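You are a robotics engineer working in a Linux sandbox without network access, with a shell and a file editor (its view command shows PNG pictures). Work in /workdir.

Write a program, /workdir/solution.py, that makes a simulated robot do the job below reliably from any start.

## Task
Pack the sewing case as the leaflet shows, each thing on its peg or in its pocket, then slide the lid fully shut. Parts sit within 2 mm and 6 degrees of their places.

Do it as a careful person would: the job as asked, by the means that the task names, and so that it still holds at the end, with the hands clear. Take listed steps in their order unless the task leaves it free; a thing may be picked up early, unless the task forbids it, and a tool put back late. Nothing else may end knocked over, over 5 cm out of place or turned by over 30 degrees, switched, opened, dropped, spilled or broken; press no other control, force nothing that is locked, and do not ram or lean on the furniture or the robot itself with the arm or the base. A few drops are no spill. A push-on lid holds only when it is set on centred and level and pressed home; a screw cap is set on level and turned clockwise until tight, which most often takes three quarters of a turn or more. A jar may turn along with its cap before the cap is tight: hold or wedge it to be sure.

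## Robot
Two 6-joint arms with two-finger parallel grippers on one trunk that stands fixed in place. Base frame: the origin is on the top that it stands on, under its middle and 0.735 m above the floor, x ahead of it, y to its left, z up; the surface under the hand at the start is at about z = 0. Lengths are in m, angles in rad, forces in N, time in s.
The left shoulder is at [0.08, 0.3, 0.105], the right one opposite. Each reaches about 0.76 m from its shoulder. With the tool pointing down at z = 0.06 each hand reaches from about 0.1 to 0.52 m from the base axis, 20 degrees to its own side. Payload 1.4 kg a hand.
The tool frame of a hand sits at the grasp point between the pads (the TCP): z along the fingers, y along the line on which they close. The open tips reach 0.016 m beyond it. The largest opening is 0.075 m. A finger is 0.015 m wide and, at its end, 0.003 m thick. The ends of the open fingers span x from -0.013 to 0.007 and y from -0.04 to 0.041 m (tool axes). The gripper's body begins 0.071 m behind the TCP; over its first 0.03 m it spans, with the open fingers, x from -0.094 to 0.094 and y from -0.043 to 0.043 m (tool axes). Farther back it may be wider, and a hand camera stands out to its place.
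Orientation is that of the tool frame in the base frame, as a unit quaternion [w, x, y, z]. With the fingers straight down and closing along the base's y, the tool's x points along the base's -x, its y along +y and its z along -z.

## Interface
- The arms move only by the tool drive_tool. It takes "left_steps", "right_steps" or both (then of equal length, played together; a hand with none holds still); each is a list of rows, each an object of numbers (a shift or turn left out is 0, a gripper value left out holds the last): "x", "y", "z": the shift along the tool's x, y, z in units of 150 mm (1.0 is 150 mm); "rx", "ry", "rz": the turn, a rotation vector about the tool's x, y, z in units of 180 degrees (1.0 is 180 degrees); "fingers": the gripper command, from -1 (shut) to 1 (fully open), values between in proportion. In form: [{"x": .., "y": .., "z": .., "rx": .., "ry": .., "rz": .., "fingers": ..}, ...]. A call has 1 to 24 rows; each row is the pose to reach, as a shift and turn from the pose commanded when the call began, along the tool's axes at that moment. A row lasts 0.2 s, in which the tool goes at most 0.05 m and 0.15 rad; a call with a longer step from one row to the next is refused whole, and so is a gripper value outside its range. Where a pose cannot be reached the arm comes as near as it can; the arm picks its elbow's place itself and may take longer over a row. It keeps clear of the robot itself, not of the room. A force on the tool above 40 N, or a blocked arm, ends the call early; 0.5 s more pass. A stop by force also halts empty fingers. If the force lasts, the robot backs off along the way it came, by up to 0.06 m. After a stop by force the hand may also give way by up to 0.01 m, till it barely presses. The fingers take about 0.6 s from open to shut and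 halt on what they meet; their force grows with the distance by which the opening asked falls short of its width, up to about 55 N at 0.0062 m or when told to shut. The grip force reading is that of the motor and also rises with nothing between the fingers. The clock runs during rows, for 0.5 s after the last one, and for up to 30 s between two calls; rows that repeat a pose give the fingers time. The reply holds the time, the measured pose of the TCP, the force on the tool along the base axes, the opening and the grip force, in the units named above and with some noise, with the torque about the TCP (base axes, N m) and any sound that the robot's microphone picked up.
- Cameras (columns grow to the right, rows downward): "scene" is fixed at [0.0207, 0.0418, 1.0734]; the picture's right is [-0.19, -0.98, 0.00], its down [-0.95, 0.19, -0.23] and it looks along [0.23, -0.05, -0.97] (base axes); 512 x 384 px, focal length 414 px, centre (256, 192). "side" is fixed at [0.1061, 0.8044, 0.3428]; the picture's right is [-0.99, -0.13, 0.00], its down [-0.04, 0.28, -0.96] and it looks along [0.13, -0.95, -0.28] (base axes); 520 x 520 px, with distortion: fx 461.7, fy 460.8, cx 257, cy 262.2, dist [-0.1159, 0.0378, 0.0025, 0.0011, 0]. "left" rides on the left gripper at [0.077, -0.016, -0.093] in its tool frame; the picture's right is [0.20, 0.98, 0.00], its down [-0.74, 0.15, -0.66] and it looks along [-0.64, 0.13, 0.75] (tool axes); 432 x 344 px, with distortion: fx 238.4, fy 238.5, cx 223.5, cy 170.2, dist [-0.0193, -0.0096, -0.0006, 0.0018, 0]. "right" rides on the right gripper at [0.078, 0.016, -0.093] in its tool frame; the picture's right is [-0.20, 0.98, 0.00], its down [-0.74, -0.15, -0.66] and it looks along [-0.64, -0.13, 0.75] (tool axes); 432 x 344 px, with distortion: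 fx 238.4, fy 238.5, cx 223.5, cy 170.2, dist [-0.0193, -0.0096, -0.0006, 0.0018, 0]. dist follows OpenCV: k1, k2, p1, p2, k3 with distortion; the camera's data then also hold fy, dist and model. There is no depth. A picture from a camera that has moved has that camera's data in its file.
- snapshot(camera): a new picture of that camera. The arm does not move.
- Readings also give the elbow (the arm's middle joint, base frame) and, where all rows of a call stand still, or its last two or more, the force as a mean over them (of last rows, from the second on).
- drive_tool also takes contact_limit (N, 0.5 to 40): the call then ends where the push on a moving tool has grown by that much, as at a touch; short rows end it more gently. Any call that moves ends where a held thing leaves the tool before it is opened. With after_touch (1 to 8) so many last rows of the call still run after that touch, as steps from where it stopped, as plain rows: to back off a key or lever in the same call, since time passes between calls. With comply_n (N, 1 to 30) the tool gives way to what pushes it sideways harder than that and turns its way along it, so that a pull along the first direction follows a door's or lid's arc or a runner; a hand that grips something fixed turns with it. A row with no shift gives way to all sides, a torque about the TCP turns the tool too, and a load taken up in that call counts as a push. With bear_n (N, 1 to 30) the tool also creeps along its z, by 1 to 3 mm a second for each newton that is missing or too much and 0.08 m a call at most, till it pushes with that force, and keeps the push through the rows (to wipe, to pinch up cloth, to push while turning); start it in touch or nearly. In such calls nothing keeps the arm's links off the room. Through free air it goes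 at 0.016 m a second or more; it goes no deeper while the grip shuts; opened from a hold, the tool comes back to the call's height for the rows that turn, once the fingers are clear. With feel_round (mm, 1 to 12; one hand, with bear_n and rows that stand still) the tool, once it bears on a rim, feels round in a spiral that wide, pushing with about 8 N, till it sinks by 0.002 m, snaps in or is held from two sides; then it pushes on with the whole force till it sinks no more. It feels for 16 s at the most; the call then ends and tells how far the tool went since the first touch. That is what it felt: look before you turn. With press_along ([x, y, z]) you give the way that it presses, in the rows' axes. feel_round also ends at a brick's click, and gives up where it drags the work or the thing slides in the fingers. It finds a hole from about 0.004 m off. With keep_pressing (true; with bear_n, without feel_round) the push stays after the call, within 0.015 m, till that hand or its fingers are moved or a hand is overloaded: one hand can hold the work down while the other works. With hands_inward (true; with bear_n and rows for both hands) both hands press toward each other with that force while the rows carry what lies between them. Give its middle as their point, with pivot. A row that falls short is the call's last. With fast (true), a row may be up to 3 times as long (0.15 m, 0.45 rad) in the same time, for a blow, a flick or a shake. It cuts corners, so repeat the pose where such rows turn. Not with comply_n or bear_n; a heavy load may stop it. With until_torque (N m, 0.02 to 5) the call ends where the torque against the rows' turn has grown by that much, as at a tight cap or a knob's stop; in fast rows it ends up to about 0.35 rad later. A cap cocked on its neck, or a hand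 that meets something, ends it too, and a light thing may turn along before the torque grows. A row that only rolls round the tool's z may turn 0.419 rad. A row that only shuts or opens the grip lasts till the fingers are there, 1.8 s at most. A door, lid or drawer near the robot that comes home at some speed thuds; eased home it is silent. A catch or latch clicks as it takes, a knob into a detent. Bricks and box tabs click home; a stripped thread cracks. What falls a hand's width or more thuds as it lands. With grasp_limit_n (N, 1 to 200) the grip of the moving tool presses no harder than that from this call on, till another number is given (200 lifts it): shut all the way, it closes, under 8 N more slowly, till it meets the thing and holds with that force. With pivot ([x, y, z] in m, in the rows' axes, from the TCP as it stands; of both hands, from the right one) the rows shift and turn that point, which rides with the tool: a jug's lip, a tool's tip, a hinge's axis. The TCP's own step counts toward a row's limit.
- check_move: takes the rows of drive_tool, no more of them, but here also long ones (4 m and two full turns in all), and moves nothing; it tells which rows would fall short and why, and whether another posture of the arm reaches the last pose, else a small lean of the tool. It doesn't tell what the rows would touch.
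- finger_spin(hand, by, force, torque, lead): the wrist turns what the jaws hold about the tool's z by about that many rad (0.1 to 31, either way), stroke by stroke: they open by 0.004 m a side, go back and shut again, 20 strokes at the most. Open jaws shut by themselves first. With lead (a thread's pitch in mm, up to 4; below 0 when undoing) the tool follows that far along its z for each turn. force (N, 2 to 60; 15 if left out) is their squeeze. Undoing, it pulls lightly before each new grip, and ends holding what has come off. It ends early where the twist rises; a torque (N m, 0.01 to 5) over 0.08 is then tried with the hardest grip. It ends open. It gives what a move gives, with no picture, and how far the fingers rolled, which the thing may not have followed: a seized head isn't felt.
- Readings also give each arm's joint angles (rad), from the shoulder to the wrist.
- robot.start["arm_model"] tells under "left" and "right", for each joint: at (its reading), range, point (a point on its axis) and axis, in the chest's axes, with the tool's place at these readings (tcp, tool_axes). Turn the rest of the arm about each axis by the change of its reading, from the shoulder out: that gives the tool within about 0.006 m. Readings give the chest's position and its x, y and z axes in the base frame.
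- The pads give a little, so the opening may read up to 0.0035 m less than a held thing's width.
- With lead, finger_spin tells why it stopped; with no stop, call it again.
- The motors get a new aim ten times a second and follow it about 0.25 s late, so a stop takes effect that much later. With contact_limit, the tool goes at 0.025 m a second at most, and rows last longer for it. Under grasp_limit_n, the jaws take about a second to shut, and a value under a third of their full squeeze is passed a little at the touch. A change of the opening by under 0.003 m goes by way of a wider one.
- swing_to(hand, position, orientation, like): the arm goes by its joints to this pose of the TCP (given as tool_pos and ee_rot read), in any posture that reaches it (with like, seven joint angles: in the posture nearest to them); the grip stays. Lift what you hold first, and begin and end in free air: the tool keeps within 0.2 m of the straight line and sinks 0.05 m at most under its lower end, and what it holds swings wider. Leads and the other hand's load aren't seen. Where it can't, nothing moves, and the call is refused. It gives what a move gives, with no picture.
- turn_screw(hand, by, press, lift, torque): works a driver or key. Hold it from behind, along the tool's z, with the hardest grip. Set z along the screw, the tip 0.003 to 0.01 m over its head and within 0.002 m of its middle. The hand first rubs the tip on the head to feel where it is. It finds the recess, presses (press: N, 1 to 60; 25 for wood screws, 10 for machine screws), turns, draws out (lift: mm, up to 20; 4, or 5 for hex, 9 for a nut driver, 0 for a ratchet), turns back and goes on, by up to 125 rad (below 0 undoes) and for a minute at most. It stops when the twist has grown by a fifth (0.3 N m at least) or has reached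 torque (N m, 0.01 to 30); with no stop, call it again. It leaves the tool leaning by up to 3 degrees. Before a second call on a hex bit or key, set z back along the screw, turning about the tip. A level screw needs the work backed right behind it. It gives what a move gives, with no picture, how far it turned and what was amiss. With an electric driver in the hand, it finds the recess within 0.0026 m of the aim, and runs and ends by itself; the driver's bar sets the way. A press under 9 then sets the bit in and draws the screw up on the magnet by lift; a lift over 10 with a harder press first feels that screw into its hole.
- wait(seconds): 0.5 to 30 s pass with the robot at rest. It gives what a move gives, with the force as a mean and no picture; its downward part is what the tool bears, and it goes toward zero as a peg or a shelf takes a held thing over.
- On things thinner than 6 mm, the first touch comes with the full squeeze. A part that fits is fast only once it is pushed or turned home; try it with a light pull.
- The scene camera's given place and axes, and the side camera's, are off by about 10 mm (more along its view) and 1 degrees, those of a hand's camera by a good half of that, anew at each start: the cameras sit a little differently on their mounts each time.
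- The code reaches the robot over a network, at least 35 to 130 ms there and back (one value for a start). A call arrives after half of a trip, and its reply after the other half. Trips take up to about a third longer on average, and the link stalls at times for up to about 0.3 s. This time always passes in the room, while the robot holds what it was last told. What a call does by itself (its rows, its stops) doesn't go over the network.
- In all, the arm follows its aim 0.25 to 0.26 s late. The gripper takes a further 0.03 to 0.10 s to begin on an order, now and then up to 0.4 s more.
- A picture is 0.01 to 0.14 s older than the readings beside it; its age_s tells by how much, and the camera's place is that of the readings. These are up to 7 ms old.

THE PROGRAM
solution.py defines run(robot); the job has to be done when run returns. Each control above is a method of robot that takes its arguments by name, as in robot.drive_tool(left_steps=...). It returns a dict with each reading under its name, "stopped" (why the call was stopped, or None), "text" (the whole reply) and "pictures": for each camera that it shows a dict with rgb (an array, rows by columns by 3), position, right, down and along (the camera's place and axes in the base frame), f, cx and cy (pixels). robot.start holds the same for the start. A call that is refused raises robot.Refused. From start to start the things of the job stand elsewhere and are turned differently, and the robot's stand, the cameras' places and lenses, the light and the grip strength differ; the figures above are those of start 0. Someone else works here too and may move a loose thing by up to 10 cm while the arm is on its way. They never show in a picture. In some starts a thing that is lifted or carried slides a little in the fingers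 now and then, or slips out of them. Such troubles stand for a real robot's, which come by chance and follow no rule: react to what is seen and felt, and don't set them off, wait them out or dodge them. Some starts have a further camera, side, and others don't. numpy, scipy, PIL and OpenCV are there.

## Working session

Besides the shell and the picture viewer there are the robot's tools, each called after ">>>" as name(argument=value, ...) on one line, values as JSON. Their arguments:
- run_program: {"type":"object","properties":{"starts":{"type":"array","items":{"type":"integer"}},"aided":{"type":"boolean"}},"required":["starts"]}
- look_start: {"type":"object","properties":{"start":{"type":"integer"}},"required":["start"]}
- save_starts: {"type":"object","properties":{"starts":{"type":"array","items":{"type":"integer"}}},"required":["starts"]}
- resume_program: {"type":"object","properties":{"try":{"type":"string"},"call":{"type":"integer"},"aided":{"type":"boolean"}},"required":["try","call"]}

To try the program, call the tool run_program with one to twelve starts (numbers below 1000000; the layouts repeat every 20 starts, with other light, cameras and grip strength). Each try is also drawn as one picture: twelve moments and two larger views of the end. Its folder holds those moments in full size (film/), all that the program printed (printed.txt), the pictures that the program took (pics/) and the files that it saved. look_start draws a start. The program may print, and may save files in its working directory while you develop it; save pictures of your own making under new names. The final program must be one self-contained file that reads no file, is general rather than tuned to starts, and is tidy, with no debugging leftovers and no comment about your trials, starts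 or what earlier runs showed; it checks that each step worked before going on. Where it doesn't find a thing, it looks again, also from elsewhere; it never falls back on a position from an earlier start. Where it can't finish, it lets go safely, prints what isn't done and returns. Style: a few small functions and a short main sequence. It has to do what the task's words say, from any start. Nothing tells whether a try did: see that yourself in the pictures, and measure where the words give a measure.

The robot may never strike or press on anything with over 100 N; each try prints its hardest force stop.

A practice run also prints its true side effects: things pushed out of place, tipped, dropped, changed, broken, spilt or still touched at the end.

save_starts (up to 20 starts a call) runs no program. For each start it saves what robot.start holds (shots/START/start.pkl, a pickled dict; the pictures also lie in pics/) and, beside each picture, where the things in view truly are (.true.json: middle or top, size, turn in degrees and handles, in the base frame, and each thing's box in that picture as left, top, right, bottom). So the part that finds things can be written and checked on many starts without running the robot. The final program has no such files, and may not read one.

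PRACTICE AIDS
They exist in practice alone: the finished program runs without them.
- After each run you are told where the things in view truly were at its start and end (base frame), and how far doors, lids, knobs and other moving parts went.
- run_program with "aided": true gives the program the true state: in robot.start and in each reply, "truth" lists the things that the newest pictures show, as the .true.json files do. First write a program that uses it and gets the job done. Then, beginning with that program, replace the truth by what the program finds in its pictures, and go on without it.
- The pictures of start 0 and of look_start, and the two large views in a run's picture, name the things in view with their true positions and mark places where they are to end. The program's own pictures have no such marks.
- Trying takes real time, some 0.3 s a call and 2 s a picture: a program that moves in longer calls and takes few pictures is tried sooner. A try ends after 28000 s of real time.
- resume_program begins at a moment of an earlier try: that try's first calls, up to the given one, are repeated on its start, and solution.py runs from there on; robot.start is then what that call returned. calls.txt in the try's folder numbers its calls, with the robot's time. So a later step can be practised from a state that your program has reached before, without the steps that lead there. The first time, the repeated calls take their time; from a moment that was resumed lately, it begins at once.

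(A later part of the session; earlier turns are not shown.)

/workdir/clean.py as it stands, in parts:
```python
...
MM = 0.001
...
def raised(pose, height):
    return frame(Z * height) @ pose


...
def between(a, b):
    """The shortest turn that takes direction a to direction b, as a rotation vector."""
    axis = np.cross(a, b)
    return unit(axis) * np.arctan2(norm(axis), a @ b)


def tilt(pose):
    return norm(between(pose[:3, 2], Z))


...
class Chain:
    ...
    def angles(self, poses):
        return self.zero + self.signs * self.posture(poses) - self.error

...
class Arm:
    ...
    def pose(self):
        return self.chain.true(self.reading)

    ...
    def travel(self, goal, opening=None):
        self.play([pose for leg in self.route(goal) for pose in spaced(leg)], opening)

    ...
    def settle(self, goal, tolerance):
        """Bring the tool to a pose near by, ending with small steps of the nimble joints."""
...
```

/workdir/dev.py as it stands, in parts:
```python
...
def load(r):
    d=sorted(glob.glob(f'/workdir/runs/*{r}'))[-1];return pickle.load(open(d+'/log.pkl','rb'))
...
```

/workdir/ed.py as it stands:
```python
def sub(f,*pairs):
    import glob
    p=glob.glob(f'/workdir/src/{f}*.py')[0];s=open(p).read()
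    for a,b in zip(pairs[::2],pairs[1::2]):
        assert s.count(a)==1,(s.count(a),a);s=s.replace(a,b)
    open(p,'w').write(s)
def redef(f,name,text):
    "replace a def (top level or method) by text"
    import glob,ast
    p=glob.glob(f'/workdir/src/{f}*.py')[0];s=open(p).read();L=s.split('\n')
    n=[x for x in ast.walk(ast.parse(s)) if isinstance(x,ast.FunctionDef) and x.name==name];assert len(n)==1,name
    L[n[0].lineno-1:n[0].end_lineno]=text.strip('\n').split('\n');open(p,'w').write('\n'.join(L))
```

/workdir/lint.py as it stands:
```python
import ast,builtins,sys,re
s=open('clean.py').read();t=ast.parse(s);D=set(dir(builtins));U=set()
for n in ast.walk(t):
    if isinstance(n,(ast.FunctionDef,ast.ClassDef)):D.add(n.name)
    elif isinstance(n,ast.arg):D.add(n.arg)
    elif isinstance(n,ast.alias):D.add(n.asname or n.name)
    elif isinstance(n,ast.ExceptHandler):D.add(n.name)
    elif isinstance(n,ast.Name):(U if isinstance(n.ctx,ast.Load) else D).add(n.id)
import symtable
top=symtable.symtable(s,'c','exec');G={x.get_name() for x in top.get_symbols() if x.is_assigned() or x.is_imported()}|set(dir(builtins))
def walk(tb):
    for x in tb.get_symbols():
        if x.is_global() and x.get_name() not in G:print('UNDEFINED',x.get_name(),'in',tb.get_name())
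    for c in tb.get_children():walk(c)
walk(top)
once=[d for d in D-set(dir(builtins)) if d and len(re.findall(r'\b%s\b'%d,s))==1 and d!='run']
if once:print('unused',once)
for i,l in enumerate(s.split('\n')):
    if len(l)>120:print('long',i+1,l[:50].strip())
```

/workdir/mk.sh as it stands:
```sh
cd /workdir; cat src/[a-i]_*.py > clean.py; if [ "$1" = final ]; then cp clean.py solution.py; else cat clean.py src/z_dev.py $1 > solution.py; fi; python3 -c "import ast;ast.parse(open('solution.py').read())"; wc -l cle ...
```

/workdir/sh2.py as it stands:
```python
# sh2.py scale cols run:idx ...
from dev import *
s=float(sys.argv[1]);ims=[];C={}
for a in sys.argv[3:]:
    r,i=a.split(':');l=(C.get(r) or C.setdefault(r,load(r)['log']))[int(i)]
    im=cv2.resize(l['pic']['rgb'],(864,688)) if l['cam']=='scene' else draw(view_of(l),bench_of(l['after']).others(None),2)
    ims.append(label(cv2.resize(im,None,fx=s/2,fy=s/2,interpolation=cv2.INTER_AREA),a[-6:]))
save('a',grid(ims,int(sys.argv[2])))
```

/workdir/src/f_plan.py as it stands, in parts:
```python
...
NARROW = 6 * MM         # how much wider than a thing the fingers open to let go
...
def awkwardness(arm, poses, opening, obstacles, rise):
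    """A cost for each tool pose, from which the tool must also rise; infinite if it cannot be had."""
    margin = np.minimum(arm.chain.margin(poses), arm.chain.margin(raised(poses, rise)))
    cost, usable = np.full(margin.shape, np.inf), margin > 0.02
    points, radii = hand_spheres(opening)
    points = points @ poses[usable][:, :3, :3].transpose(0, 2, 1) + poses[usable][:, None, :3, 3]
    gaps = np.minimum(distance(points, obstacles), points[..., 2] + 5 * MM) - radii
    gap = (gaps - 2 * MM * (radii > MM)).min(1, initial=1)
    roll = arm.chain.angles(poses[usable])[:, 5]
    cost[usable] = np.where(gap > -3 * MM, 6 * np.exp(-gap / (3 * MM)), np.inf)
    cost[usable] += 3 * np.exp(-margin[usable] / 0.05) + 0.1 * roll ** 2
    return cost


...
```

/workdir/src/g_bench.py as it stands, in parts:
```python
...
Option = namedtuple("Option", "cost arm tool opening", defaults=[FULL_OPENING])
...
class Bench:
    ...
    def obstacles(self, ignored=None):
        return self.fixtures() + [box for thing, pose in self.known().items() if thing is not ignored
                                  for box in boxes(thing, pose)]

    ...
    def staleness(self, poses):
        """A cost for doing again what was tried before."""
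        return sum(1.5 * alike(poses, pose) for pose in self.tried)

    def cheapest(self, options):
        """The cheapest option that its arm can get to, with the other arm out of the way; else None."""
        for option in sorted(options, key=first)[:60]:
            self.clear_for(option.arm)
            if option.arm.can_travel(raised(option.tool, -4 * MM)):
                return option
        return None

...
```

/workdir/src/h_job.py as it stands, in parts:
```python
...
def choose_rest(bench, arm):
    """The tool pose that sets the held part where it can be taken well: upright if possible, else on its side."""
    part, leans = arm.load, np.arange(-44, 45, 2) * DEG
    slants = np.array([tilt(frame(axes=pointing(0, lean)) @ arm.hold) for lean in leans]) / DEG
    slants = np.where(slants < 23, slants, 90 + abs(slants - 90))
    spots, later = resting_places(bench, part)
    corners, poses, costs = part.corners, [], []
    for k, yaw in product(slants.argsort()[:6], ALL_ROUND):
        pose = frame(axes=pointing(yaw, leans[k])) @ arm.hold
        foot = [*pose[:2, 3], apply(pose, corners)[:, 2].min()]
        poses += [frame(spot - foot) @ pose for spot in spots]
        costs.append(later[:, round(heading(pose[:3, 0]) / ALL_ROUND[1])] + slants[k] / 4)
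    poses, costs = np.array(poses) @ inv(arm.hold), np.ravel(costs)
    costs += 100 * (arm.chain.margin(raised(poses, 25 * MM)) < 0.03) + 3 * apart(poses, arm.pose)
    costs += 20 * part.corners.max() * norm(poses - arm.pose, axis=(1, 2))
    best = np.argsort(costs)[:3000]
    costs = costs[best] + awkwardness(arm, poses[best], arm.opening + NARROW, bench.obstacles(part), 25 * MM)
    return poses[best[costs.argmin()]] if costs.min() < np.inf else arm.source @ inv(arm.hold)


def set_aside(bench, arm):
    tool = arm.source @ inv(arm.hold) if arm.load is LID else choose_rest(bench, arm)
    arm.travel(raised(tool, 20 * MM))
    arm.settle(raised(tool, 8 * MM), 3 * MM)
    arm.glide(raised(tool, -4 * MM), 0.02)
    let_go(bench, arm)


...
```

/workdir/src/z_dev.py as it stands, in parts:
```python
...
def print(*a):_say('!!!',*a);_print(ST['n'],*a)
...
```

```bash
cd /workdir && python3 - <<'E'
from ed import *
sub('h_','''    best = np.argsort(costs)[:3000]
    costs = costs[best] + awkwardness(arm, poses[best], arm.opening + NARROW, bench.obstacles(part), 25 * MM)
    return poses[best[costs.argmin()]] if costs.min() < np.inf else arm.source @ inv(arm.hold)
''','''    best = costs.argsort()[:3000]
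    poses, costs = poses[best], costs[best] + bench.staleness(poses[best])
    costs += awkwardness(arm, poses, arm.opening + NARROW, bench.obstacles(part), 25 * MM)
    ever_sparser = costs.argsort()[np.arange(int(len(costs) ** 0.5)) ** 2]
    rest = bench.cheapest([Option(costs[k], arm, poses[k]) for k in ever_sparser if costs[k] < np.inf])
    return rest.tool if rest else arm.source @ inv(arm.hold)
''','''    arm.travel(raised(tool, 20 * MM))
    arm.settle(raised(tool, 8 * MM), 3 * MM)''','''    bench.tried.append(tool)
    arm.travel(raised(tool, 20 * MM))
    arm.settle(raised(tool, 8 * MM), 3 * MM)''')
sub('f_','''    roll = arm.chain.angles(poses[usable])[:, 5]
''','''    roll = arm.chain.angles(poses[usable])[:, 5]
    from_other_arm = norm(points[:, -1, :2] - arm.chain.base[:2] * [1, -1], axis=1)
''','''0.05) + 0.1 * roll ** 2''','''0.05) + 0.1 * roll ** 2 + np.exp((0.19 - from_other_arm) / 0.03)''')
E
sh mk.sh; sed -n '/===== thimble/,$p' runs/029_start77/trace.txt | cut -c1-150 | head -70
```

```text
1662 clean.py
100 ===== thimble cpu 47
100 cal [1.7 0.2 0.  0.2 2.9 0.3] [ 0.8  1.  -0.6  1.4  2.2 -2.6] [383.  -10.1   6.6] h0 t0.2
101  grip right [286.3 117.9  28.5] h-105 t10.0 open 36 cost 1.6
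103 pic 21 right
103   spot pincushion True 0.61 [222.2 166.4  25.3] h2 t2.9
103   spot thimble True 0.80 [285.1 119.5  17.3] h-1 t0.5
104  grip right [284.7 118.   29.2] h-105 t10.0 open 36 cost 1.4
112    settle 4 [ 0.5  0.4 -1.6]
113  took thimble w 17.4 [ 0.7  0.  10.3] axis [-10.   0.]
114 DROP thimble [401.3  32.5 108.8] h-179 t11.0
116 !!! Trying again: dropped thimble
116 locate case
119 pic 22 right
119   track case True 0.64 [386.4 -13.9   5.6] h-0 t0.1
119 locate thimble
122 pic 23 right
122   track case True 0.68 [383.6 -10.7   5.2] h0 t0.3
124 pic 24 scene
127 pic 25 right
130 pic 26 right
133 pic 27 right
133   track case True 0.67 [384.  -12.    6.4] h0 t0.4
136 pic 28 right
139 pic 29 right
142 pic 30 right
142   spot thimble False 0.32 [404.8  34.2 102.8] h-74 t4.3
146 pic 31 left
149 pic 32 left
152 pic 33 left
152   spot thimble False 0.31 [404.8  34.2 102.8] h-74 t4.3
157 pic 34 right
160 pic 35 right
165 pic 36 left
169 pic 37 left
169   track case True 0.59 [394.5 -14.2   2. ] h0 t0.2
172 pic 38 left
172   track case True 0.61 [385.7 -13.7   5.3] h-0 t0.5
172   spot thimble False 0.68 [404.8  34.2 102.8] h-74 t4.3
175 pic 39 left
175   track case True 0.67 [387.  -13.    5.9] h0 t0.2
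175   spot thimble True 0.72 [377.3  47.4  29.2] h157 t83.0
175 cal [ 1.6  0.9 -1.   0.5  2.9 -0.4] [ 0.2  1.1 -0.7  1.5  2.2 -2.8] [388.7 -14.7   6.5] h-0 t0.2
176  grip left [376.6  45.7  40. ] h67 t13.0 open 28 cost 32.8
178 pic 40 left
178   track case True 0.64 [386.5 -13.6   6. ] h-1 t0.4
178   spot thimble True 0.87 [375.1  38.2  30.2] h-22 t89.9
179  grip left [375.1  38.2  41.2] h68 t53.3 open 36 cost 22.7
183    settle 2 [-0.6 -0.   0.5]
186 !!! Trying again: the fingers missed the thimble
186 locate case
189 pic 41 left
189   track case True 0.65 [387.6 -15.8   6.7] h-1 t0.2
189 locate thimble
192 pic 42 left
192   track case True 0.63 [388.1 -14.    5.6] h-0 t0.1
192   spot thimble True 0.73 [379.2  48.   30. ] h160 t86.5
192 cal [ 1.6  0.8 -0.9  0.5  2.9 -0.3] [ 0.2  1.1 -0.7  1.5  2.2 -2.9] [387.8 -13.8   5.5] h-0 t0.1
193  grip left [378.7  46.5  40.9] h70 t10.0 open 36 cost 31.2
195 pic 43 left
195   track case True 0.64 [386.5 -13.4   6. ] h-1 t0.2
195   spot thimble True 0.72 [375.   38.   30.4] h-21 t88.1
196  grip left [375.   38.   41.4] h69 t90.0 open 36 cost 25.3
199    settle 1 [-0.5  0.4 -1.3]
202 !!! Trying again: the fingers missed the thimble
202 locate case
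205 pic 44 left
205   track case True 0.68 [388.7 -13.7   6. ] h-0 t0.2
205 locate thimble
208 pic 45 left
208   track case True 0.71 [388.5 -14.8   6.7] h-1 t0.1
```

```bash
cd /workdir && python3 - <<'E'
from ed import *
sub('a_','''    return norm(between(pose[:3, 2], Z))''','''    return np.arctan2(norm(pose[:2, 2]), pose[2, 2])''')
import pickle
L=pickle.load(open(f'/workdir/runs/029_start77/log.pkl','rb'))
for n,k,a,x in L['moves']:
    if 179<n<203: print(n,k,x['left_tool_pos'],x['left_grip_width'],x['left_grasp_force'],x['left_ft_force'])
for i in (39,40,42,43): print(L['log'][i]['truth'].get('thimble'))
E
sh mk.sh; python3 sh2.py 2 2 029_start77:39 029_start77:40 029_start77:42 029_start77:43 2>&1 | tail -3
```

```text
180 drive_tool [0.3747, 0.0423, 0.0921] 0.0359 0.0 [-0.4, 0.4, -1.1]
181 drive_tool [0.375, 0.0419, 0.0586] 0.0359 0.1 [1.8, -2.7, -0.2]
182 drive_tool [0.3759, 0.0414, 0.0413] 0.0359 0.1 [0.5, -0.8, 1.5]
183 drive_tool [0.3745, 0.0422, 0.0415] 0.0359 0.1 [-1.1, 0.0, 0.8]
184 drive_tool [0.3738, 0.0432, 0.0416] 0.0285 16.3 [-2.1, 1.8, 0.4]
185 drive_tool [0.3738, 0.043, 0.0415] 0.0363 0.2 [-0.9, 1.2, 0.2]
186 drive_tool [0.3747, 0.0415, 0.0939] 0.0363 0.0 [-0.4, 0.4, 1.0]
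188 drive_tool [0.3003, 0.0392, 0.1462] 0.0751 0.0 [1.3, -2.2, 1.4]
191 drive_tool [0.3367, 0.0622, 0.1215] 0.0751 0.0 [-3.0, 0.9, -1.3]
194 drive_tool [0.3784, 0.0515, 0.099] 0.0751 0.1 [-0.7, 1.1, -0.5]
197 drive_tool [0.375, 0.0416, 0.092] 0.0359 0.0 [3.1, -3.0, 0.7]
198 drive_tool [0.3754, 0.0415, 0.0583] 0.0359 0.1 [2.1, -2.7, 0.5]
199 drive_tool [0.3748, 0.0422, 0.0398] 0.0359 0.0 [-0.1, -0.8, 0.8]
200 drive_tool [0.3738, 0.0427, 0.0393] 0.0285 16.6 [-1.7, 0.4, 1.5]
201 drive_tool [0.3738, 0.0427, 0.0393] 0.0355 0.1 [-0.8, 1.0, 0.4]
202 drive_tool [0.3753, 0.0413, 0.0963] 0.0355 0.1 [0.7, -0.5, 1.1]
None
None
None
None
1662 clean.py
```

View /workdir/v/a.png

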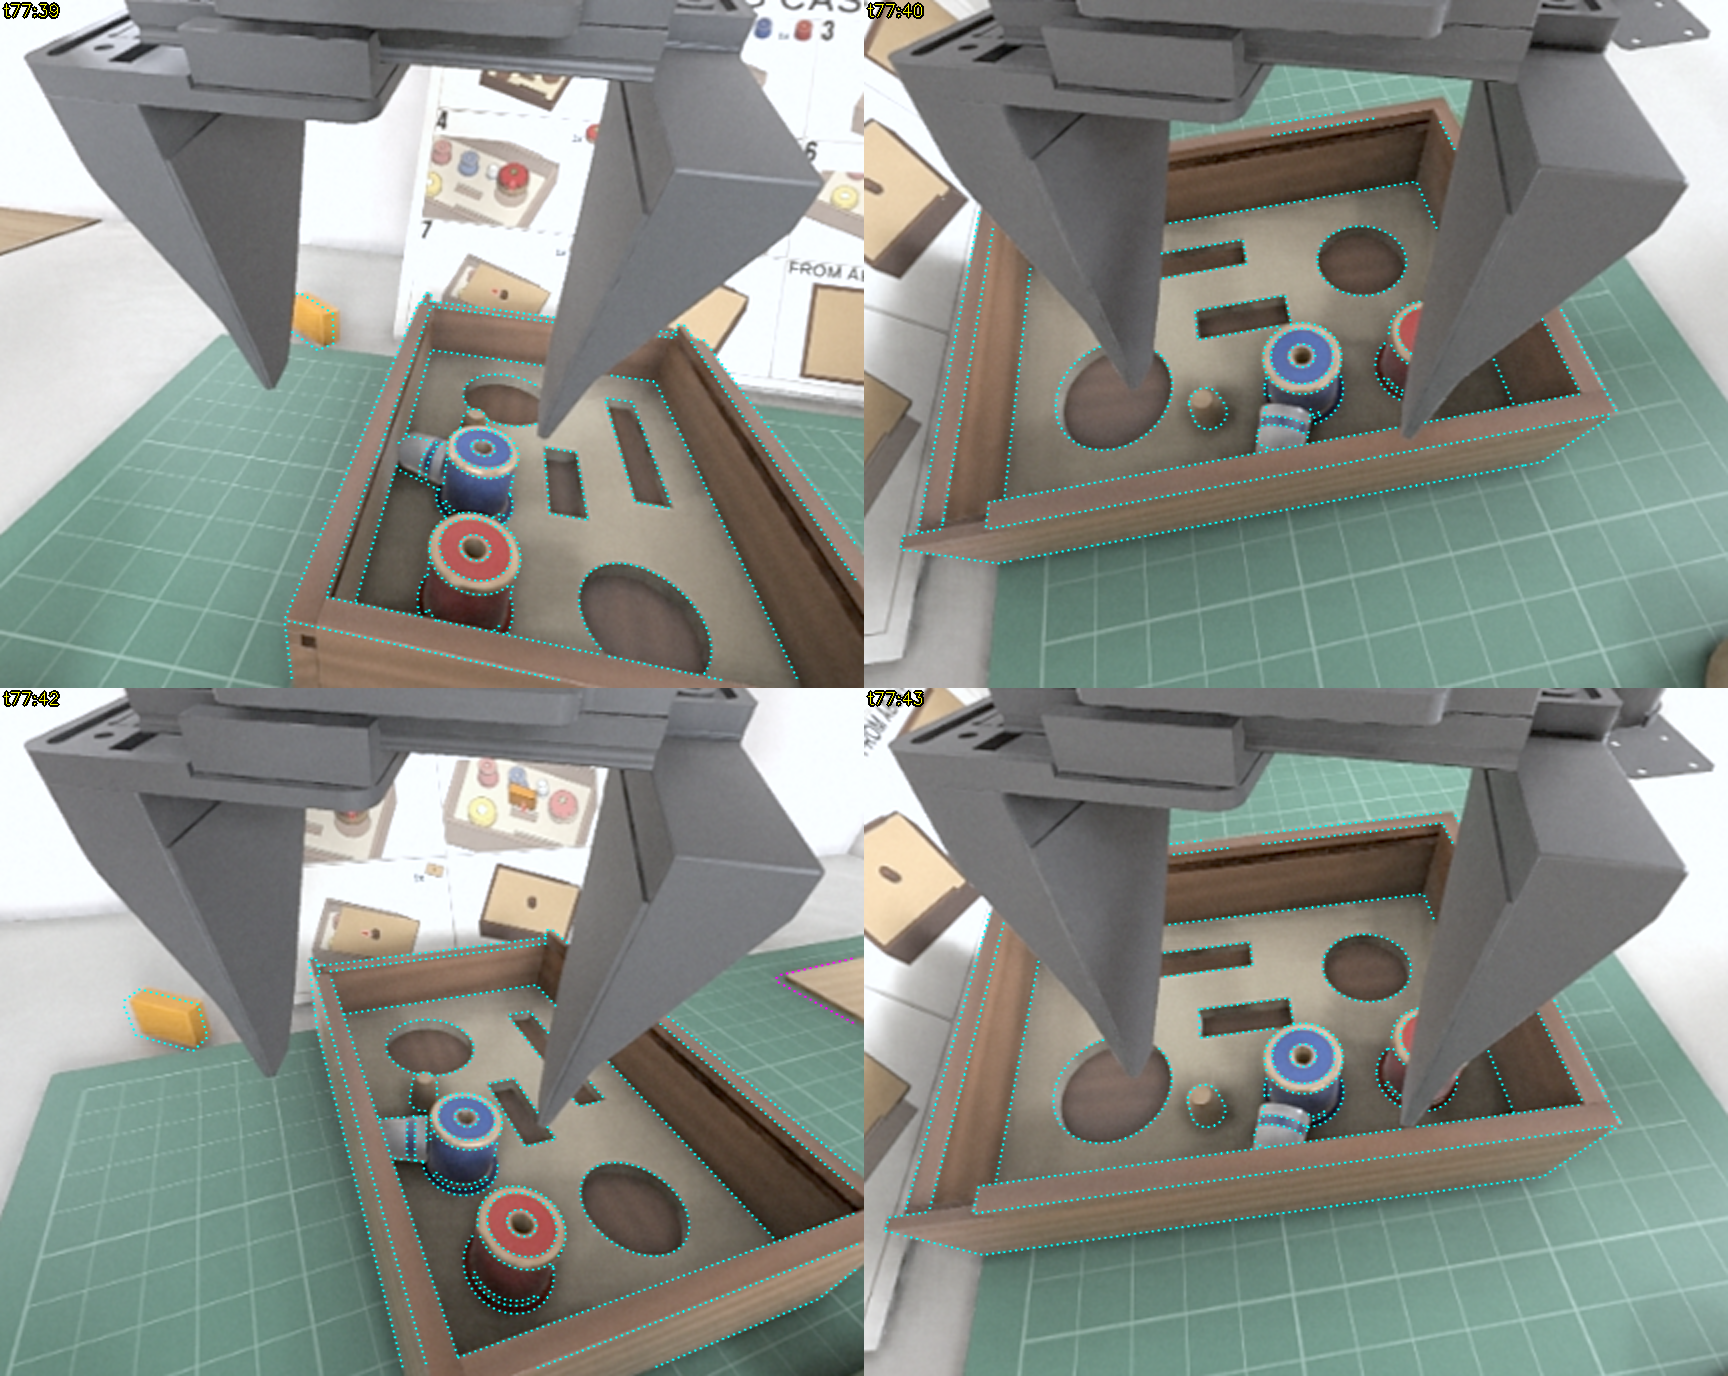

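>>> run_program(starts=[82,83,84,85,86,87,88,89,91,92,93,94], aided=true)

```text
start 82: the program ran to its end; ended at 618 s after 379 calls; force stops 0; side effects: none; picture: runs/030_start82/film.png
truly, at the start (base frame, m): wooden sewing case middle [0.385, -0.08, 0.035], turned -90.0 degrees; red cotton reel middle [0.479, 0.122, 0.021], turned -94.0 degrees; blue cotton reel middle [0.196, -0.075, 0.021], turned 92.0 degrees; china thimble middle [0.346, 0.188, 0.018], turned -61.0 degrees; tomato pincushion middle [0.152, 0.074, 0.017], turned 115.0 degrees; round pocket tape middle [0.246, -0.44, 0.017], turned 93.0 degrees; beeswax block middle [0.407, 0.252, 0.018], turned 129.0 degrees; green needle case middle [0.25, -0.07, 0.014], turned 180.0 degrees; sliding lid middle [0.415, -0.338, 0.019], turned -90.0 degrees; sewing case project board middle [0.355, -0.11, 0.003], turned -90.0 degrees; sewing case leaflet middle [0.637, -0.157, 0.133], turned -90.0 degrees; folded pink t-shirt middle [0.247, 0.695, 0.031], turned -89.0 degrees; folded pink t-shirt middle [0.25, 0.699, 0.01], turned -91.0 degrees
truly, at the end (base frame, m): wooden sewing case middle [0.385, -0.075, 0.035], turned -91.0 degrees; red cotton reel middle [0.421, -0.003, 0.035], turned -137.0 degrees; blue cotton reel middle [0.421, -0.053, 0.035], turned 62.0 degrees; china thimble middle [0.424, -0.096, 0.032], turned -20.0 degrees; tomato pincushion middle [0.405, -0.137, 0.029], turned -163.0 degrees; round pocket tape middle [0.358, -0.01, 0.023], turned 63.0 degrees; beeswax block middle [0.379, -0.075, 0.026], turned 89.0 degrees; green needle case middle [0.338, -0.11, 0.022], turned -161.0 degrees; sliding lid middle [0.385, -0.078, 0.066], turned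 -91.0 degrees; folded pink t-shirt middle [0.247, 0.695, 0.031], turned -89.0 degrees; folded pink t-shirt middle [0.25, 0.699, 0.01], turned -91.0 degrees; sewing case project board middle [0.355, -0.11, 0.003], turned -90.0 degrees
172 Trying again: the right arm stopped: stopped in row 9 (right hand): the held thing left the tool; the commanded pose is now the measured one

start 83: the program ran to its end; ended at 617 s after 350 calls; force stops 0; side effects: none; picture: runs/030_start83/film.png
truly, at the start (base frame, m): wooden sewing case middle [0.385, -0.03, 0.035], turned -90.0 degrees; red cotton reel middle [0.41, 0.378, 0.015], turned 102.0 degrees; blue cotton reel middle [0.198, -0.389, 0.021], turned 9.0 degrees; china thimble middle [0.288, 0.278, 0.018], turned -141.0 degrees; tomato pincushion middle [0.479, 0.284, 0.023], turned -104.0 degrees; round pocket tape middle [0.117, -0.044, 0.011], turned -107.0 degrees; beeswax block middle [0.221, 0.17, 0.02], turned -37.0 degrees; green needle case middle [0.25, -0.02, 0.014], turned -175.0 degrees; sliding lid middle [0.4, -0.312, 0.019], turned 94.0 degrees; sewing case project board middle [0.355, -0.06, 0.003], turned -90.0 degrees; sewing case leaflet middle [0.631, -0.016, 0.133], turned -89.0 degrees
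truly, at the end (base frame, m): wooden sewing case middle [0.385, -0.03, 0.035], turned -90.0 degrees; red cotton reel middle [0.421, 0.042, 0.035], turned -5.0 degrees; blue cotton reel middle [0.421, -0.008, 0.035], turned 103.0 degrees; china thimble middle [0.425, -0.05, 0.032], turned 161.0 degrees; tomato pincushion middle [0.407, -0.092, 0.029], turned -178.0 degrees; round pocket tape middle [0.358, 0.034, 0.023], turned -77.0 degrees; beeswax block middle [0.379, -0.03, 0.026], turned -90.0 degrees; green needle case middle [0.339, -0.065, 0.022], turned -163.0 degrees; sliding lid middle [0.385, -0.034, 0.066], turned 90.0 degrees; folded pink t-shirt middle [0.247, 0.745, 0.031], turned -89.0 degrees; folded pink t-shirt middle [0.25, 0.749, 0.01], turned -91.0 degrees; sewing case project board middle [0.355, -0.06, 0.003], turned -90.0 degrees
261 Trying again: the right arm stopped: stopped in row 9 (right hand): the held thing left the tool; the commanded pose is now the measured one

start 84: the program ran to its end; ended at 479 s after 291 calls; force stops 0; side effects: none; picture: runs/030_start84/film.png
truly, at the start (base frame, m): wooden sewing case middle [0.335, 0.12, 0.035], turned -90.0 degrees; red cotton reel middle [0.282, 0.416, 0.021], turned 138.0 degrees; blue cotton reel middle [0.155, -0.047, 0.021], turned 178.0 degrees; china thimble middle [0.157, 0.039, 0.018], turned 176.0 degrees; tomato pincushion middle [0.185, 0.383, 0.023], turned 18.0 degrees; round pocket tape middle [0.2, -0.164, 0.017], turned 111.0 degrees; beeswax block middle [0.184, 0.457, 0.014], turned -9.0 degrees; green needle case middle [0.2, 0.13, 0.014], turned -177.0 degrees; sliding lid middle [0.365, -0.138, 0.019], turned -90.0 degrees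; sewing case project board middle [0.305, 0.09, 0.003], turned -90.0 degrees; sewing case leaflet middle [0.585, 0.077, 0.133], turned -90.0 degrees
truly, at the end (base frame, m): wooden sewing case middle [0.335, 0.12, 0.035], turned -90.0 degrees; red cotton reel middle [0.371, 0.192, 0.035], turned 18.0 degrees; tomato pincushion middle [0.356, 0.058, 0.029], turned -146.0 degrees; round pocket tape middle [0.307, 0.184, 0.023], turned 122.0 degrees; beeswax block middle [0.329, 0.12, 0.026], turned -90.0 degrees; green needle case middle [0.289, 0.084, 0.022], turned -163.0 degrees; sliding lid middle [0.335, 0.116, 0.066], turned -90.0 degrees; sewing case project board middle [0.305, 0.09, 0.003], turned -90.0 degrees

start 85: the program ran to its end; ended at 639 s after 396 calls; force stops 0; side effects: none; picture: runs/030_start85/film.png
truly, at the start (base frame, m): wooden sewing case middle [0.36, 0.013, 0.035], turned -106.0 degrees; red cotton reel middle [0.393, 0.23, 0.021], turned 89.0 degrees; blue cotton reel middle [0.123, -0.021, 0.018], turned -119.0 degrees; china thimble middle [0.15, 0.134, 0.018], turned -131.0 degrees; tomato pincushion middle [0.435, 0.332, 0.021], turned 155.0 degrees; round pocket tape middle [0.182, -0.154, 0.017], turned 126.0 degrees; beeswax block middle [0.139, 0.218, 0.019], turned -129.0 degrees; green needle case middle [0.196, 0.021, 0.014], turned -178.0 degrees; sliding lid middle [0.357, -0.271, 0.019], turned -82.0 degrees; sewing case project board middle [0.3, -0.022, 0.003], turned -91.0 degrees; sewing case leaflet middle [0.591, 0.009, 0.133], turned -92.0 degrees
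truly, at the end (base frame, m): wooden sewing case middle [0.36, 0.013, 0.035], turned -106.0 degrees; red cotton reel middle [0.414, 0.072, 0.035], turned -18.0 degrees; blue cotton reel middle [0.4, 0.024, 0.035], turned 176.0 degrees; china thimble middle [0.393, -0.017, 0.032], turned -36.0 degrees; tomato pincushion middle [0.363, -0.052, 0.029], turned 7.0 degrees; round pocket tape middle [0.351, 0.082, 0.023], turned 111.0 degrees; beeswax block middle [0.354, 0.015, 0.026], turned 74.0 degrees; green needle case middle [0.305, -0.009, 0.022], turned -172.0 degrees; sliding lid middle [0.359, 0.009, 0.066], turned -106.0 degrees; sewing case project board middle [0.3, -0.022, 0.003], turned -91.0 degrees

start 86: the program ran to its end; ended at 469 s after 293 calls; force stops 0; side effects: none; picture: runs/030_start86/film.png
truly, at the start (base frame, m): wooden sewing case middle [0.375, 0.052, 0.035], turned -92.0 degrees; red cotton reel middle [0.473, 0.442, 0.015], turned 175.0 degrees; blue cotton reel middle [0.244, -0.052, 0.021], turned -50.0 degrees; china thimble middle [0.343, 0.332, 0.018], turned 178.0 degrees; tomato pincushion middle [0.206, 0.21, 0.023], turned 145.0 degrees; round pocket tape middle [0.211, -0.29, 0.017], turned -162.0 degrees; beeswax block middle [0.44, 0.353, 0.02], turned 85.0 degrees; green needle case middle [0.241, 0.068, 0.014], turned 174.0 degrees; sliding lid middle [0.382, -0.291, 0.019], turned 176.0 degrees; sewing case project board middle [0.344, 0.024, 0.003], turned -92.0 degrees; sewing case leaflet middle [0.637, 0.008, 0.133], turned -90.0 degrees
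truly, at the end (base frame, m): wooden sewing case middle [0.375, 0.053, 0.035], turned -92.0 degrees; red cotton reel middle [0.414, 0.123, 0.035], turned 67.0 degrees; blue cotton reel middle [0.412, 0.073, 0.035], turned -54.0 degrees; china thimble middle [0.414, 0.03, 0.032], turned -179.0 degrees; tomato pincushion middle [0.395, -0.01, 0.029], turned 124.0 degrees; round pocket tape middle [0.35, 0.118, 0.023], turned 136.0 degrees; beeswax block middle [0.369, 0.053, 0.026], turned -92.0 degrees; green needle case middle [0.328, 0.019, 0.022], turned -165.0 degrees; sliding lid middle [0.375, 0.049, 0.066], turned 88.0 degrees; sewing case project board middle [0.344, 0.024, 0.003], turned -92.0 degrees

start 87: the program ran to its end; ended at 552 s after 329 calls; force stops 0; side effects: none; picture: runs/030_start87/film.png
truly, at the start (base frame, m): wooden sewing case middle [0.385, -0.03, 0.035], turned -90.0 degrees; red cotton reel middle [0.44, 0.156, 0.021], turned 98.0 degrees; blue cotton reel middle [0.288, -0.182, 0.021], turned 16.0 degrees; china thimble middle [0.109, 0.007, 0.012], turned 143.0 degrees; tomato pincushion middle [0.363, 0.228, 0.023], turned 135.0 degrees; round pocket tape middle [0.147, -0.124, 0.011], turned -125.0 degrees; beeswax block middle [0.254, 0.058, 0.02], turned -28.0 degrees; green needle case middle [0.25, -0.02, 0.014], turned -175.0 degrees; sliding lid middle [0.398, -0.317, 0.019], turned -5.0 degrees; sewing case project board middle [0.355, -0.06, 0.003], turned -90.0 degrees; sewing case leaflet middle [0.64, -0.073, 0.133], turned -92.0 degrees
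truly, at the end (base frame, m): wooden sewing case middle [0.385, -0.03, 0.035], turned -90.0 degrees; red cotton reel middle [0.421, 0.042, 0.035], turned 22.0 degrees; blue cotton reel middle [0.421, -0.008, 0.035], turned -28.0 degrees; china thimble middle [0.425, -0.051, 0.032], turned 69.0 degrees; tomato pincushion middle [0.407, -0.093, 0.029], turned 77.0 degrees; round pocket tape middle [0.357, 0.034, 0.023], turned -93.0 degrees; beeswax block middle [0.379, -0.03, 0.026], turned -90.0 degrees; green needle case middle [0.339, -0.066, 0.022], turned -162.0 degrees; sliding lid middle [0.385, -0.034, 0.066], turned -90.0 degrees; folded pink t-shirt middle [0.247, 0.745, 0.031], turned -89.0 degrees; folded pink t-shirt middle [0.25, 0.749, 0.01], turned -91.0 degrees; sewing case project board middle [0.355, -0.06, 0.003], turned -90.0 degrees

start 88: the program ran to its end; ended at 729 s after 466 calls; force stops 0; side effects: none; picture: runs/030_start88/film.png
truly, at the start (base frame, m): wooden sewing case middle [0.371, 0.05, 0.035], turned -90.0 degrees; red cotton reel middle [0.242, 0.344, 0.021], turned -106.0 degrees; blue cotton reel middle [0.228, -0.051, 0.021], turned -176.0 degrees; china thimble middle [0.471, 0.395, 0.009], turned 179.0 degrees; tomato pincushion middle [0.331, 0.386, 0.02], turned -5.0 degrees; round pocket tape middle [0.137, -0.135, 0.011], turned -83.0 degrees; beeswax block middle [0.444, 0.322, 0.02], turned 81.0 degrees; green needle case middle [0.236, 0.06, 0.014], turned -178.0 degrees; sliding lid middle [0.388, -0.305, 0.019], turned -105.0 degrees; sewing case project board middle [0.341, 0.02, 0.003], turned -90.0 degrees; sewing case leaflet middle [0.635, 0.004, 0.133], turned -88.0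 degrees
truly, at the end (base frame, m): wooden sewing case middle [0.371, 0.05, 0.035], turned -90.0 degrees; red cotton reel middle [0.407, 0.122, 0.035], turned 130.0 degrees; blue cotton reel middle [0.406, 0.072, 0.035], turned -114.0 degrees; china thimble middle [0.41, 0.031, 0.032], turned -83.0 degrees; tomato pincushion middle [0.393, -0.012, 0.029], turned -126.0 degrees; round pocket tape middle [0.342, 0.115, 0.023], turned 156.0 degrees; beeswax block middle [0.365, 0.051, 0.026], turned -90.0 degrees; green needle case middle [0.325, 0.014, 0.022], turned -162.0 degrees; sliding lid middle [0.37, 0.047, 0.066], turned -90.0 degrees; sewing case project board middle [0.341, 0.02, 0.003], turned -90.0 degrees
69 Trying again: the fingers missed the blue reel
118 Trying again: the thimble is not properly in the fingers
231 Trying again: the left arm stopped: out of reach
348 Trying again: the left arm stopped: stopped in row 1 (left hand): the held thing left the tool; the commanded pose is now the measured one

start 89: the program ran to its end; ended at 817 s after 513 calls; force stops 0; side effects: none; picture: runs/030_start89/film.png
truly, at the start (base frame, m): wooden sewing case middle [0.335, 0.02, 0.035], turned -90.0 degrees; red cotton reel middle [0.404, 0.18, 0.021], turned 96.0 degrees; blue cotton reel middle [0.135, -0.2, 0.019], turned 61.0 degrees; china thimble middle [0.201, -0.047, 0.018], turned -151.0 degrees; tomato pincushion middle [0.157, 0.18, 0.023], turned -99.0 degrees; round pocket tape middle [0.152, -0.273, 0.017], turned -19.0 degrees; beeswax block middle [0.228, 0.225, 0.02], turned -43.0 degrees; green needle case middle [0.2, 0.03, 0.014], turned -177.0 degrees; sliding lid middle [0.365, -0.238, 0.019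], turned -90.0 degrees; sewing case leaflet middle [0.597, -0.086, 0.133], turned -90.0 degrees; sewing case project board middle [0.305, -0.01, 0.003], turned -90.0 degrees
truly, at the end (base frame, m): wooden sewing case middle [0.335, 0.02, 0.035], turned -90.0 degrees; red cotton reel middle [0.371, 0.092, 0.035], turned -37.0 degrees; blue cotton reel middle [0.371, 0.042, 0.035], turned -136.0 degrees; china thimble middle [0.376, 0.0, 0.032], turned -119.0 degrees; tomato pincushion middle [0.357, -0.042, 0.029], turned -73.0 degrees; round pocket tape middle [0.308, 0.084, 0.023], turned -124.0 degrees; beeswax block middle [0.329, 0.02, 0.026], turned -90.0 degrees; green needle case middle [0.289, -0.015, 0.022], turned -163.0 degrees; sliding lid middle [0.335, 0.016, 0.066], turned -90.0 degrees; sewing case project board middle [0.305, -0.01, 0.003], turned -90.0 degrees
215 Trying again: the blue reel does not go in
466 Trying again: the right arm stopped: stopped in row 5 (right hand): the held thing left the tool; the commanded pose is now the measured one

start 91: the program ran to its end; ended at 438 s after 282 calls; force stops 0; side effects: none; picture: runs/030_start91/film.png
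truly, at the start (base frame, m): wooden sewing case middle [0.359, 0.039, 0.035], turned -90.0 degrees; red cotton reel middle [0.199, 0.319, 0.021], turned -70.0 degrees; blue cotton reel middle [0.189, 0.132, 0.021], turned 115.0 degrees; china thimble middle [0.251, 0.132, 0.018], turned -72.0 degrees; tomato pincushion middle [0.409, 0.227, 0.023], turned 121.0 degrees; round pocket tape middle [0.146, -0.014, 0.011], turned -166.0 degrees; beeswax block middle [0.423, 0.35, 0.02], turned -59.0 degrees; green needle case middle [0.224, 0.049, 0.014], turned -170.0 degrees; sliding lid middle [0.233, -0.322, 0.019], turned 71.0 degrees; sewing case project board middle [0.329, 0.009, 0.003], turned -90.0 degrees; sewing case leaflet middle [0.621, 0.032, 0.133], turned -90.0 degrees
truly, at the end (base frame, m): wooden sewing case middle [0.359, 0.039, 0.035], turned -90.0 degrees; red cotton reel middle [0.395, 0.111, 0.035], turned -94.0 degrees; blue cotton reel middle [0.395, 0.061, 0.035], turned 163.0 degrees; china thimble middle [0.399, 0.019, 0.032], turned -38.0 degrees; tomato pincushion middle [0.381, -0.024, 0.029], turned 31.0 degrees; round pocket tape middle [0.331, 0.102, 0.023], turned -164.0 degrees; beeswax block middle [0.352, 0.039, 0.026], turned -90.0 degrees; green needle case middle [0.313, 0.002, 0.023], turned 0.0 degrees; sliding lid middle [0.359, 0.035, 0.066], turned 90.0 degrees; sewing case project board middle [0.329, 0.009, 0.003], turned -90.0 degrees

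start 92: the program ran to its end; ended at 508 s after 321 calls; force stops 0; side effects: none; picture: runs/030_start92/film.png
truly, at the start (base frame, m): wooden sewing case middle [0.364, -0.031, 0.035], turned -88.0 degrees; red cotton reel middle [0.37, 0.214, 0.021], turned 27.0 degrees; blue cotton reel middle [0.176, 0.061, 0.021], turned 134.0 degrees; china thimble middle [0.378, 0.164, 0.018], turned 44.0 degrees; tomato pincushion middle [0.38, 0.304, 0.02], turned -103.0 degrees; round pocket tape middle [0.186, -0.197, 0.017], turned 162.0 degrees; beeswax block middle [0.44, 0.227, 0.02], turned -118.0 degrees; green needle case middle [0.229, -0.026, 0.014], turned -168.0 degrees; sliding lid middle [0.34, -0.287, 0.019], turned 99.0 degrees; sewing case project board middle [0.335, -0.062, 0.003], turned -88.0 degrees; sewing case leaflet middle [0.623, -0.084, 0.133], turned -90.0 degrees
truly, at the end (base frame, m): wooden sewing case middle [0.364, -0.031, 0.035], turned -88.0 degrees; red cotton reel middle [0.398, 0.042, 0.035], turned -13.0 degrees; blue cotton reel middle [0.4, -0.008, 0.035], turned -162.0 degrees; china thimble middle [0.405, -0.049, 0.032], turned -15.0 degrees; tomato pincushion middle [0.388, -0.093, 0.029], turned -173.0 degrees; round pocket tape middle [0.334, 0.032, 0.023], turned 28.0 degrees; beeswax block middle [0.358, -0.031, 0.026], turned 92.0 degrees; green needle case middle [0.32, -0.068, 0.022], turned -160.0 degrees; sliding lid middle [0.365, -0.035, 0.066], turned 92.0 degrees; sewing case project board middle [0.335, -0.062, 0.003], turned -88.0 degrees
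131 Trying again: the right arm stopped: out of reach

start 93: the program ran to its end; ended at 550 s after 345 calls; force stops 0; side effects: none; picture: runs/030_start93/film.png
truly, at the start (base frame, m): wooden sewing case middle [0.372, 0.11, 0.035], turned -87.0 degrees; red cotton reel middle [0.454, 0.406, 0.021], turned -88.0 degrees; blue cotton reel middle [0.185, 0.083, 0.021], turned -103.0 degrees; china thimble middle [0.447, 0.294, 0.018], turned -64.0 degrees; tomato pincushion middle [0.197, 0.352, 0.023], turned 140.0 degrees; round pocket tape middle [0.195, -0.014, 0.017], turned -27.0 degrees; beeswax block middle [0.377, 0.329, 0.02], turned 59.0 degrees; green needle case middle [0.237, 0.113, 0.014], turned -172.0 degrees; sliding lid middle [0.38, -0.244, 0.019], turned -101.0 degrees; sewing case project board middle [0.344, 0.079, 0.003], turned -87.0 degrees; sewing case leaflet middle [0.635, 0.09, 0.133], turned -90.0 degrees
truly, at the end (base frame, m): wooden sewing case middle [0.372, 0.11, 0.035], turned -87.0 degrees; red cotton reel middle [0.405, 0.184, 0.035], turned 106.0 degrees; blue cotton reel middle [0.407, 0.134, 0.035], turned -55.0 degrees; china thimble middle [0.413, 0.093, 0.032], turned -64.0 degrees; tomato pincushion middle [0.398, 0.05, 0.029], turned -20.0 degrees; round pocket tape middle [0.342, 0.172, 0.023], turned -38.0 degrees; beeswax block middle [0.367, 0.11, 0.026], turned -87.0 degrees; green needle case middle [0.329, 0.072, 0.022], turned -160.0 degrees; sliding lid middle [0.373, 0.106, 0.066], turned -87.0 degrees; sewing case project board middle [0.344, 0.079, 0.003], turned -87.0 degrees
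264 Trying again: the right arm stopped: stopped in row 5 (right hand): the held thing left the tool; the commanded pose is now the measured one
280 Trying again: the right arm stopped: stopped in row 5 (right hand): the held thing left the tool; the commanded pose is now the measured one

start 94: the program ran to its end; ended at 514 s after 313 calls; force stops 0; side effects: none; picture: runs/030_start94/film.png
truly, at the start (base frame, m): wooden sewing case middle [0.415, -0.2, 0.035], turned -99.0 degrees; red cotton reel middle [0.302, 0.248, 0.019], turned 118.0 degrees; blue cotton reel middle [0.124, -0.031, 0.015], turned 177.0 degrees; china thimble middle [0.267, 0.167, 0.018], turned -74.0 degrees; tomato pincushion middle [0.349, 0.046, 0.023], turned -164.0 degrees; round pocket tape middle [0.204, -0.141, 0.017], turned -86.0 degrees; beeswax block middle [0.36, 0.309, 0.014], turned -49.0 degrees; green needle case middle [0.25, -0.07, 0.014], turned 157.0 degrees; sliding lid middle [0.427, -0.439, 0.019], turned 173.0 degrees; sewing case project board middle [0.355, -0.11, 0.003], turned -90.0 degrees; sewing case leaflet middle [0.647, -0.1, 0.133], turned -91.0 degrees; folded pink t-shirt middle [0.247, 0.695, 0.031], turned -89.0 degrees; folded pink t-shirt middle [0.25, 0.699, 0.01], turned -91.0 degrees
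truly, at the end (base frame, m): wooden sewing case middle [0.372, -0.116, 0.035], turned -100.0 degrees; red cotton reel middle [0.42, -0.052, 0.035], turned 8.0 degrees; blue cotton reel middle [0.411, -0.101, 0.035], turned 94.0 degrees; china thimble middle [0.408, -0.144, 0.032], turned -169.0 degrees; tomato pincushion middle [0.383, -0.181, 0.029], turned -159.0 degrees; round pocket tape middle [0.356, -0.048, 0.023], turned 125.0 degrees; beeswax block middle [0.366, -0.115, 0.026], turned -100.0 degrees; green needle case middle [0.32, -0.144, 0.022], turned -173.0 degrees; sliding lid middle [0.371, -0.12, 0.066], turned -100.0 degrees; folded pink t-shirt middle [0.247, 0.695, 0.031], turned -89.0 degrees; folded pink t-shirt middle [0.25, 0.699, 0.01], turned -91.0 degrees; sewing case project board middle [0.355, -0.11, 0.003], turned -90.0 degrees
```

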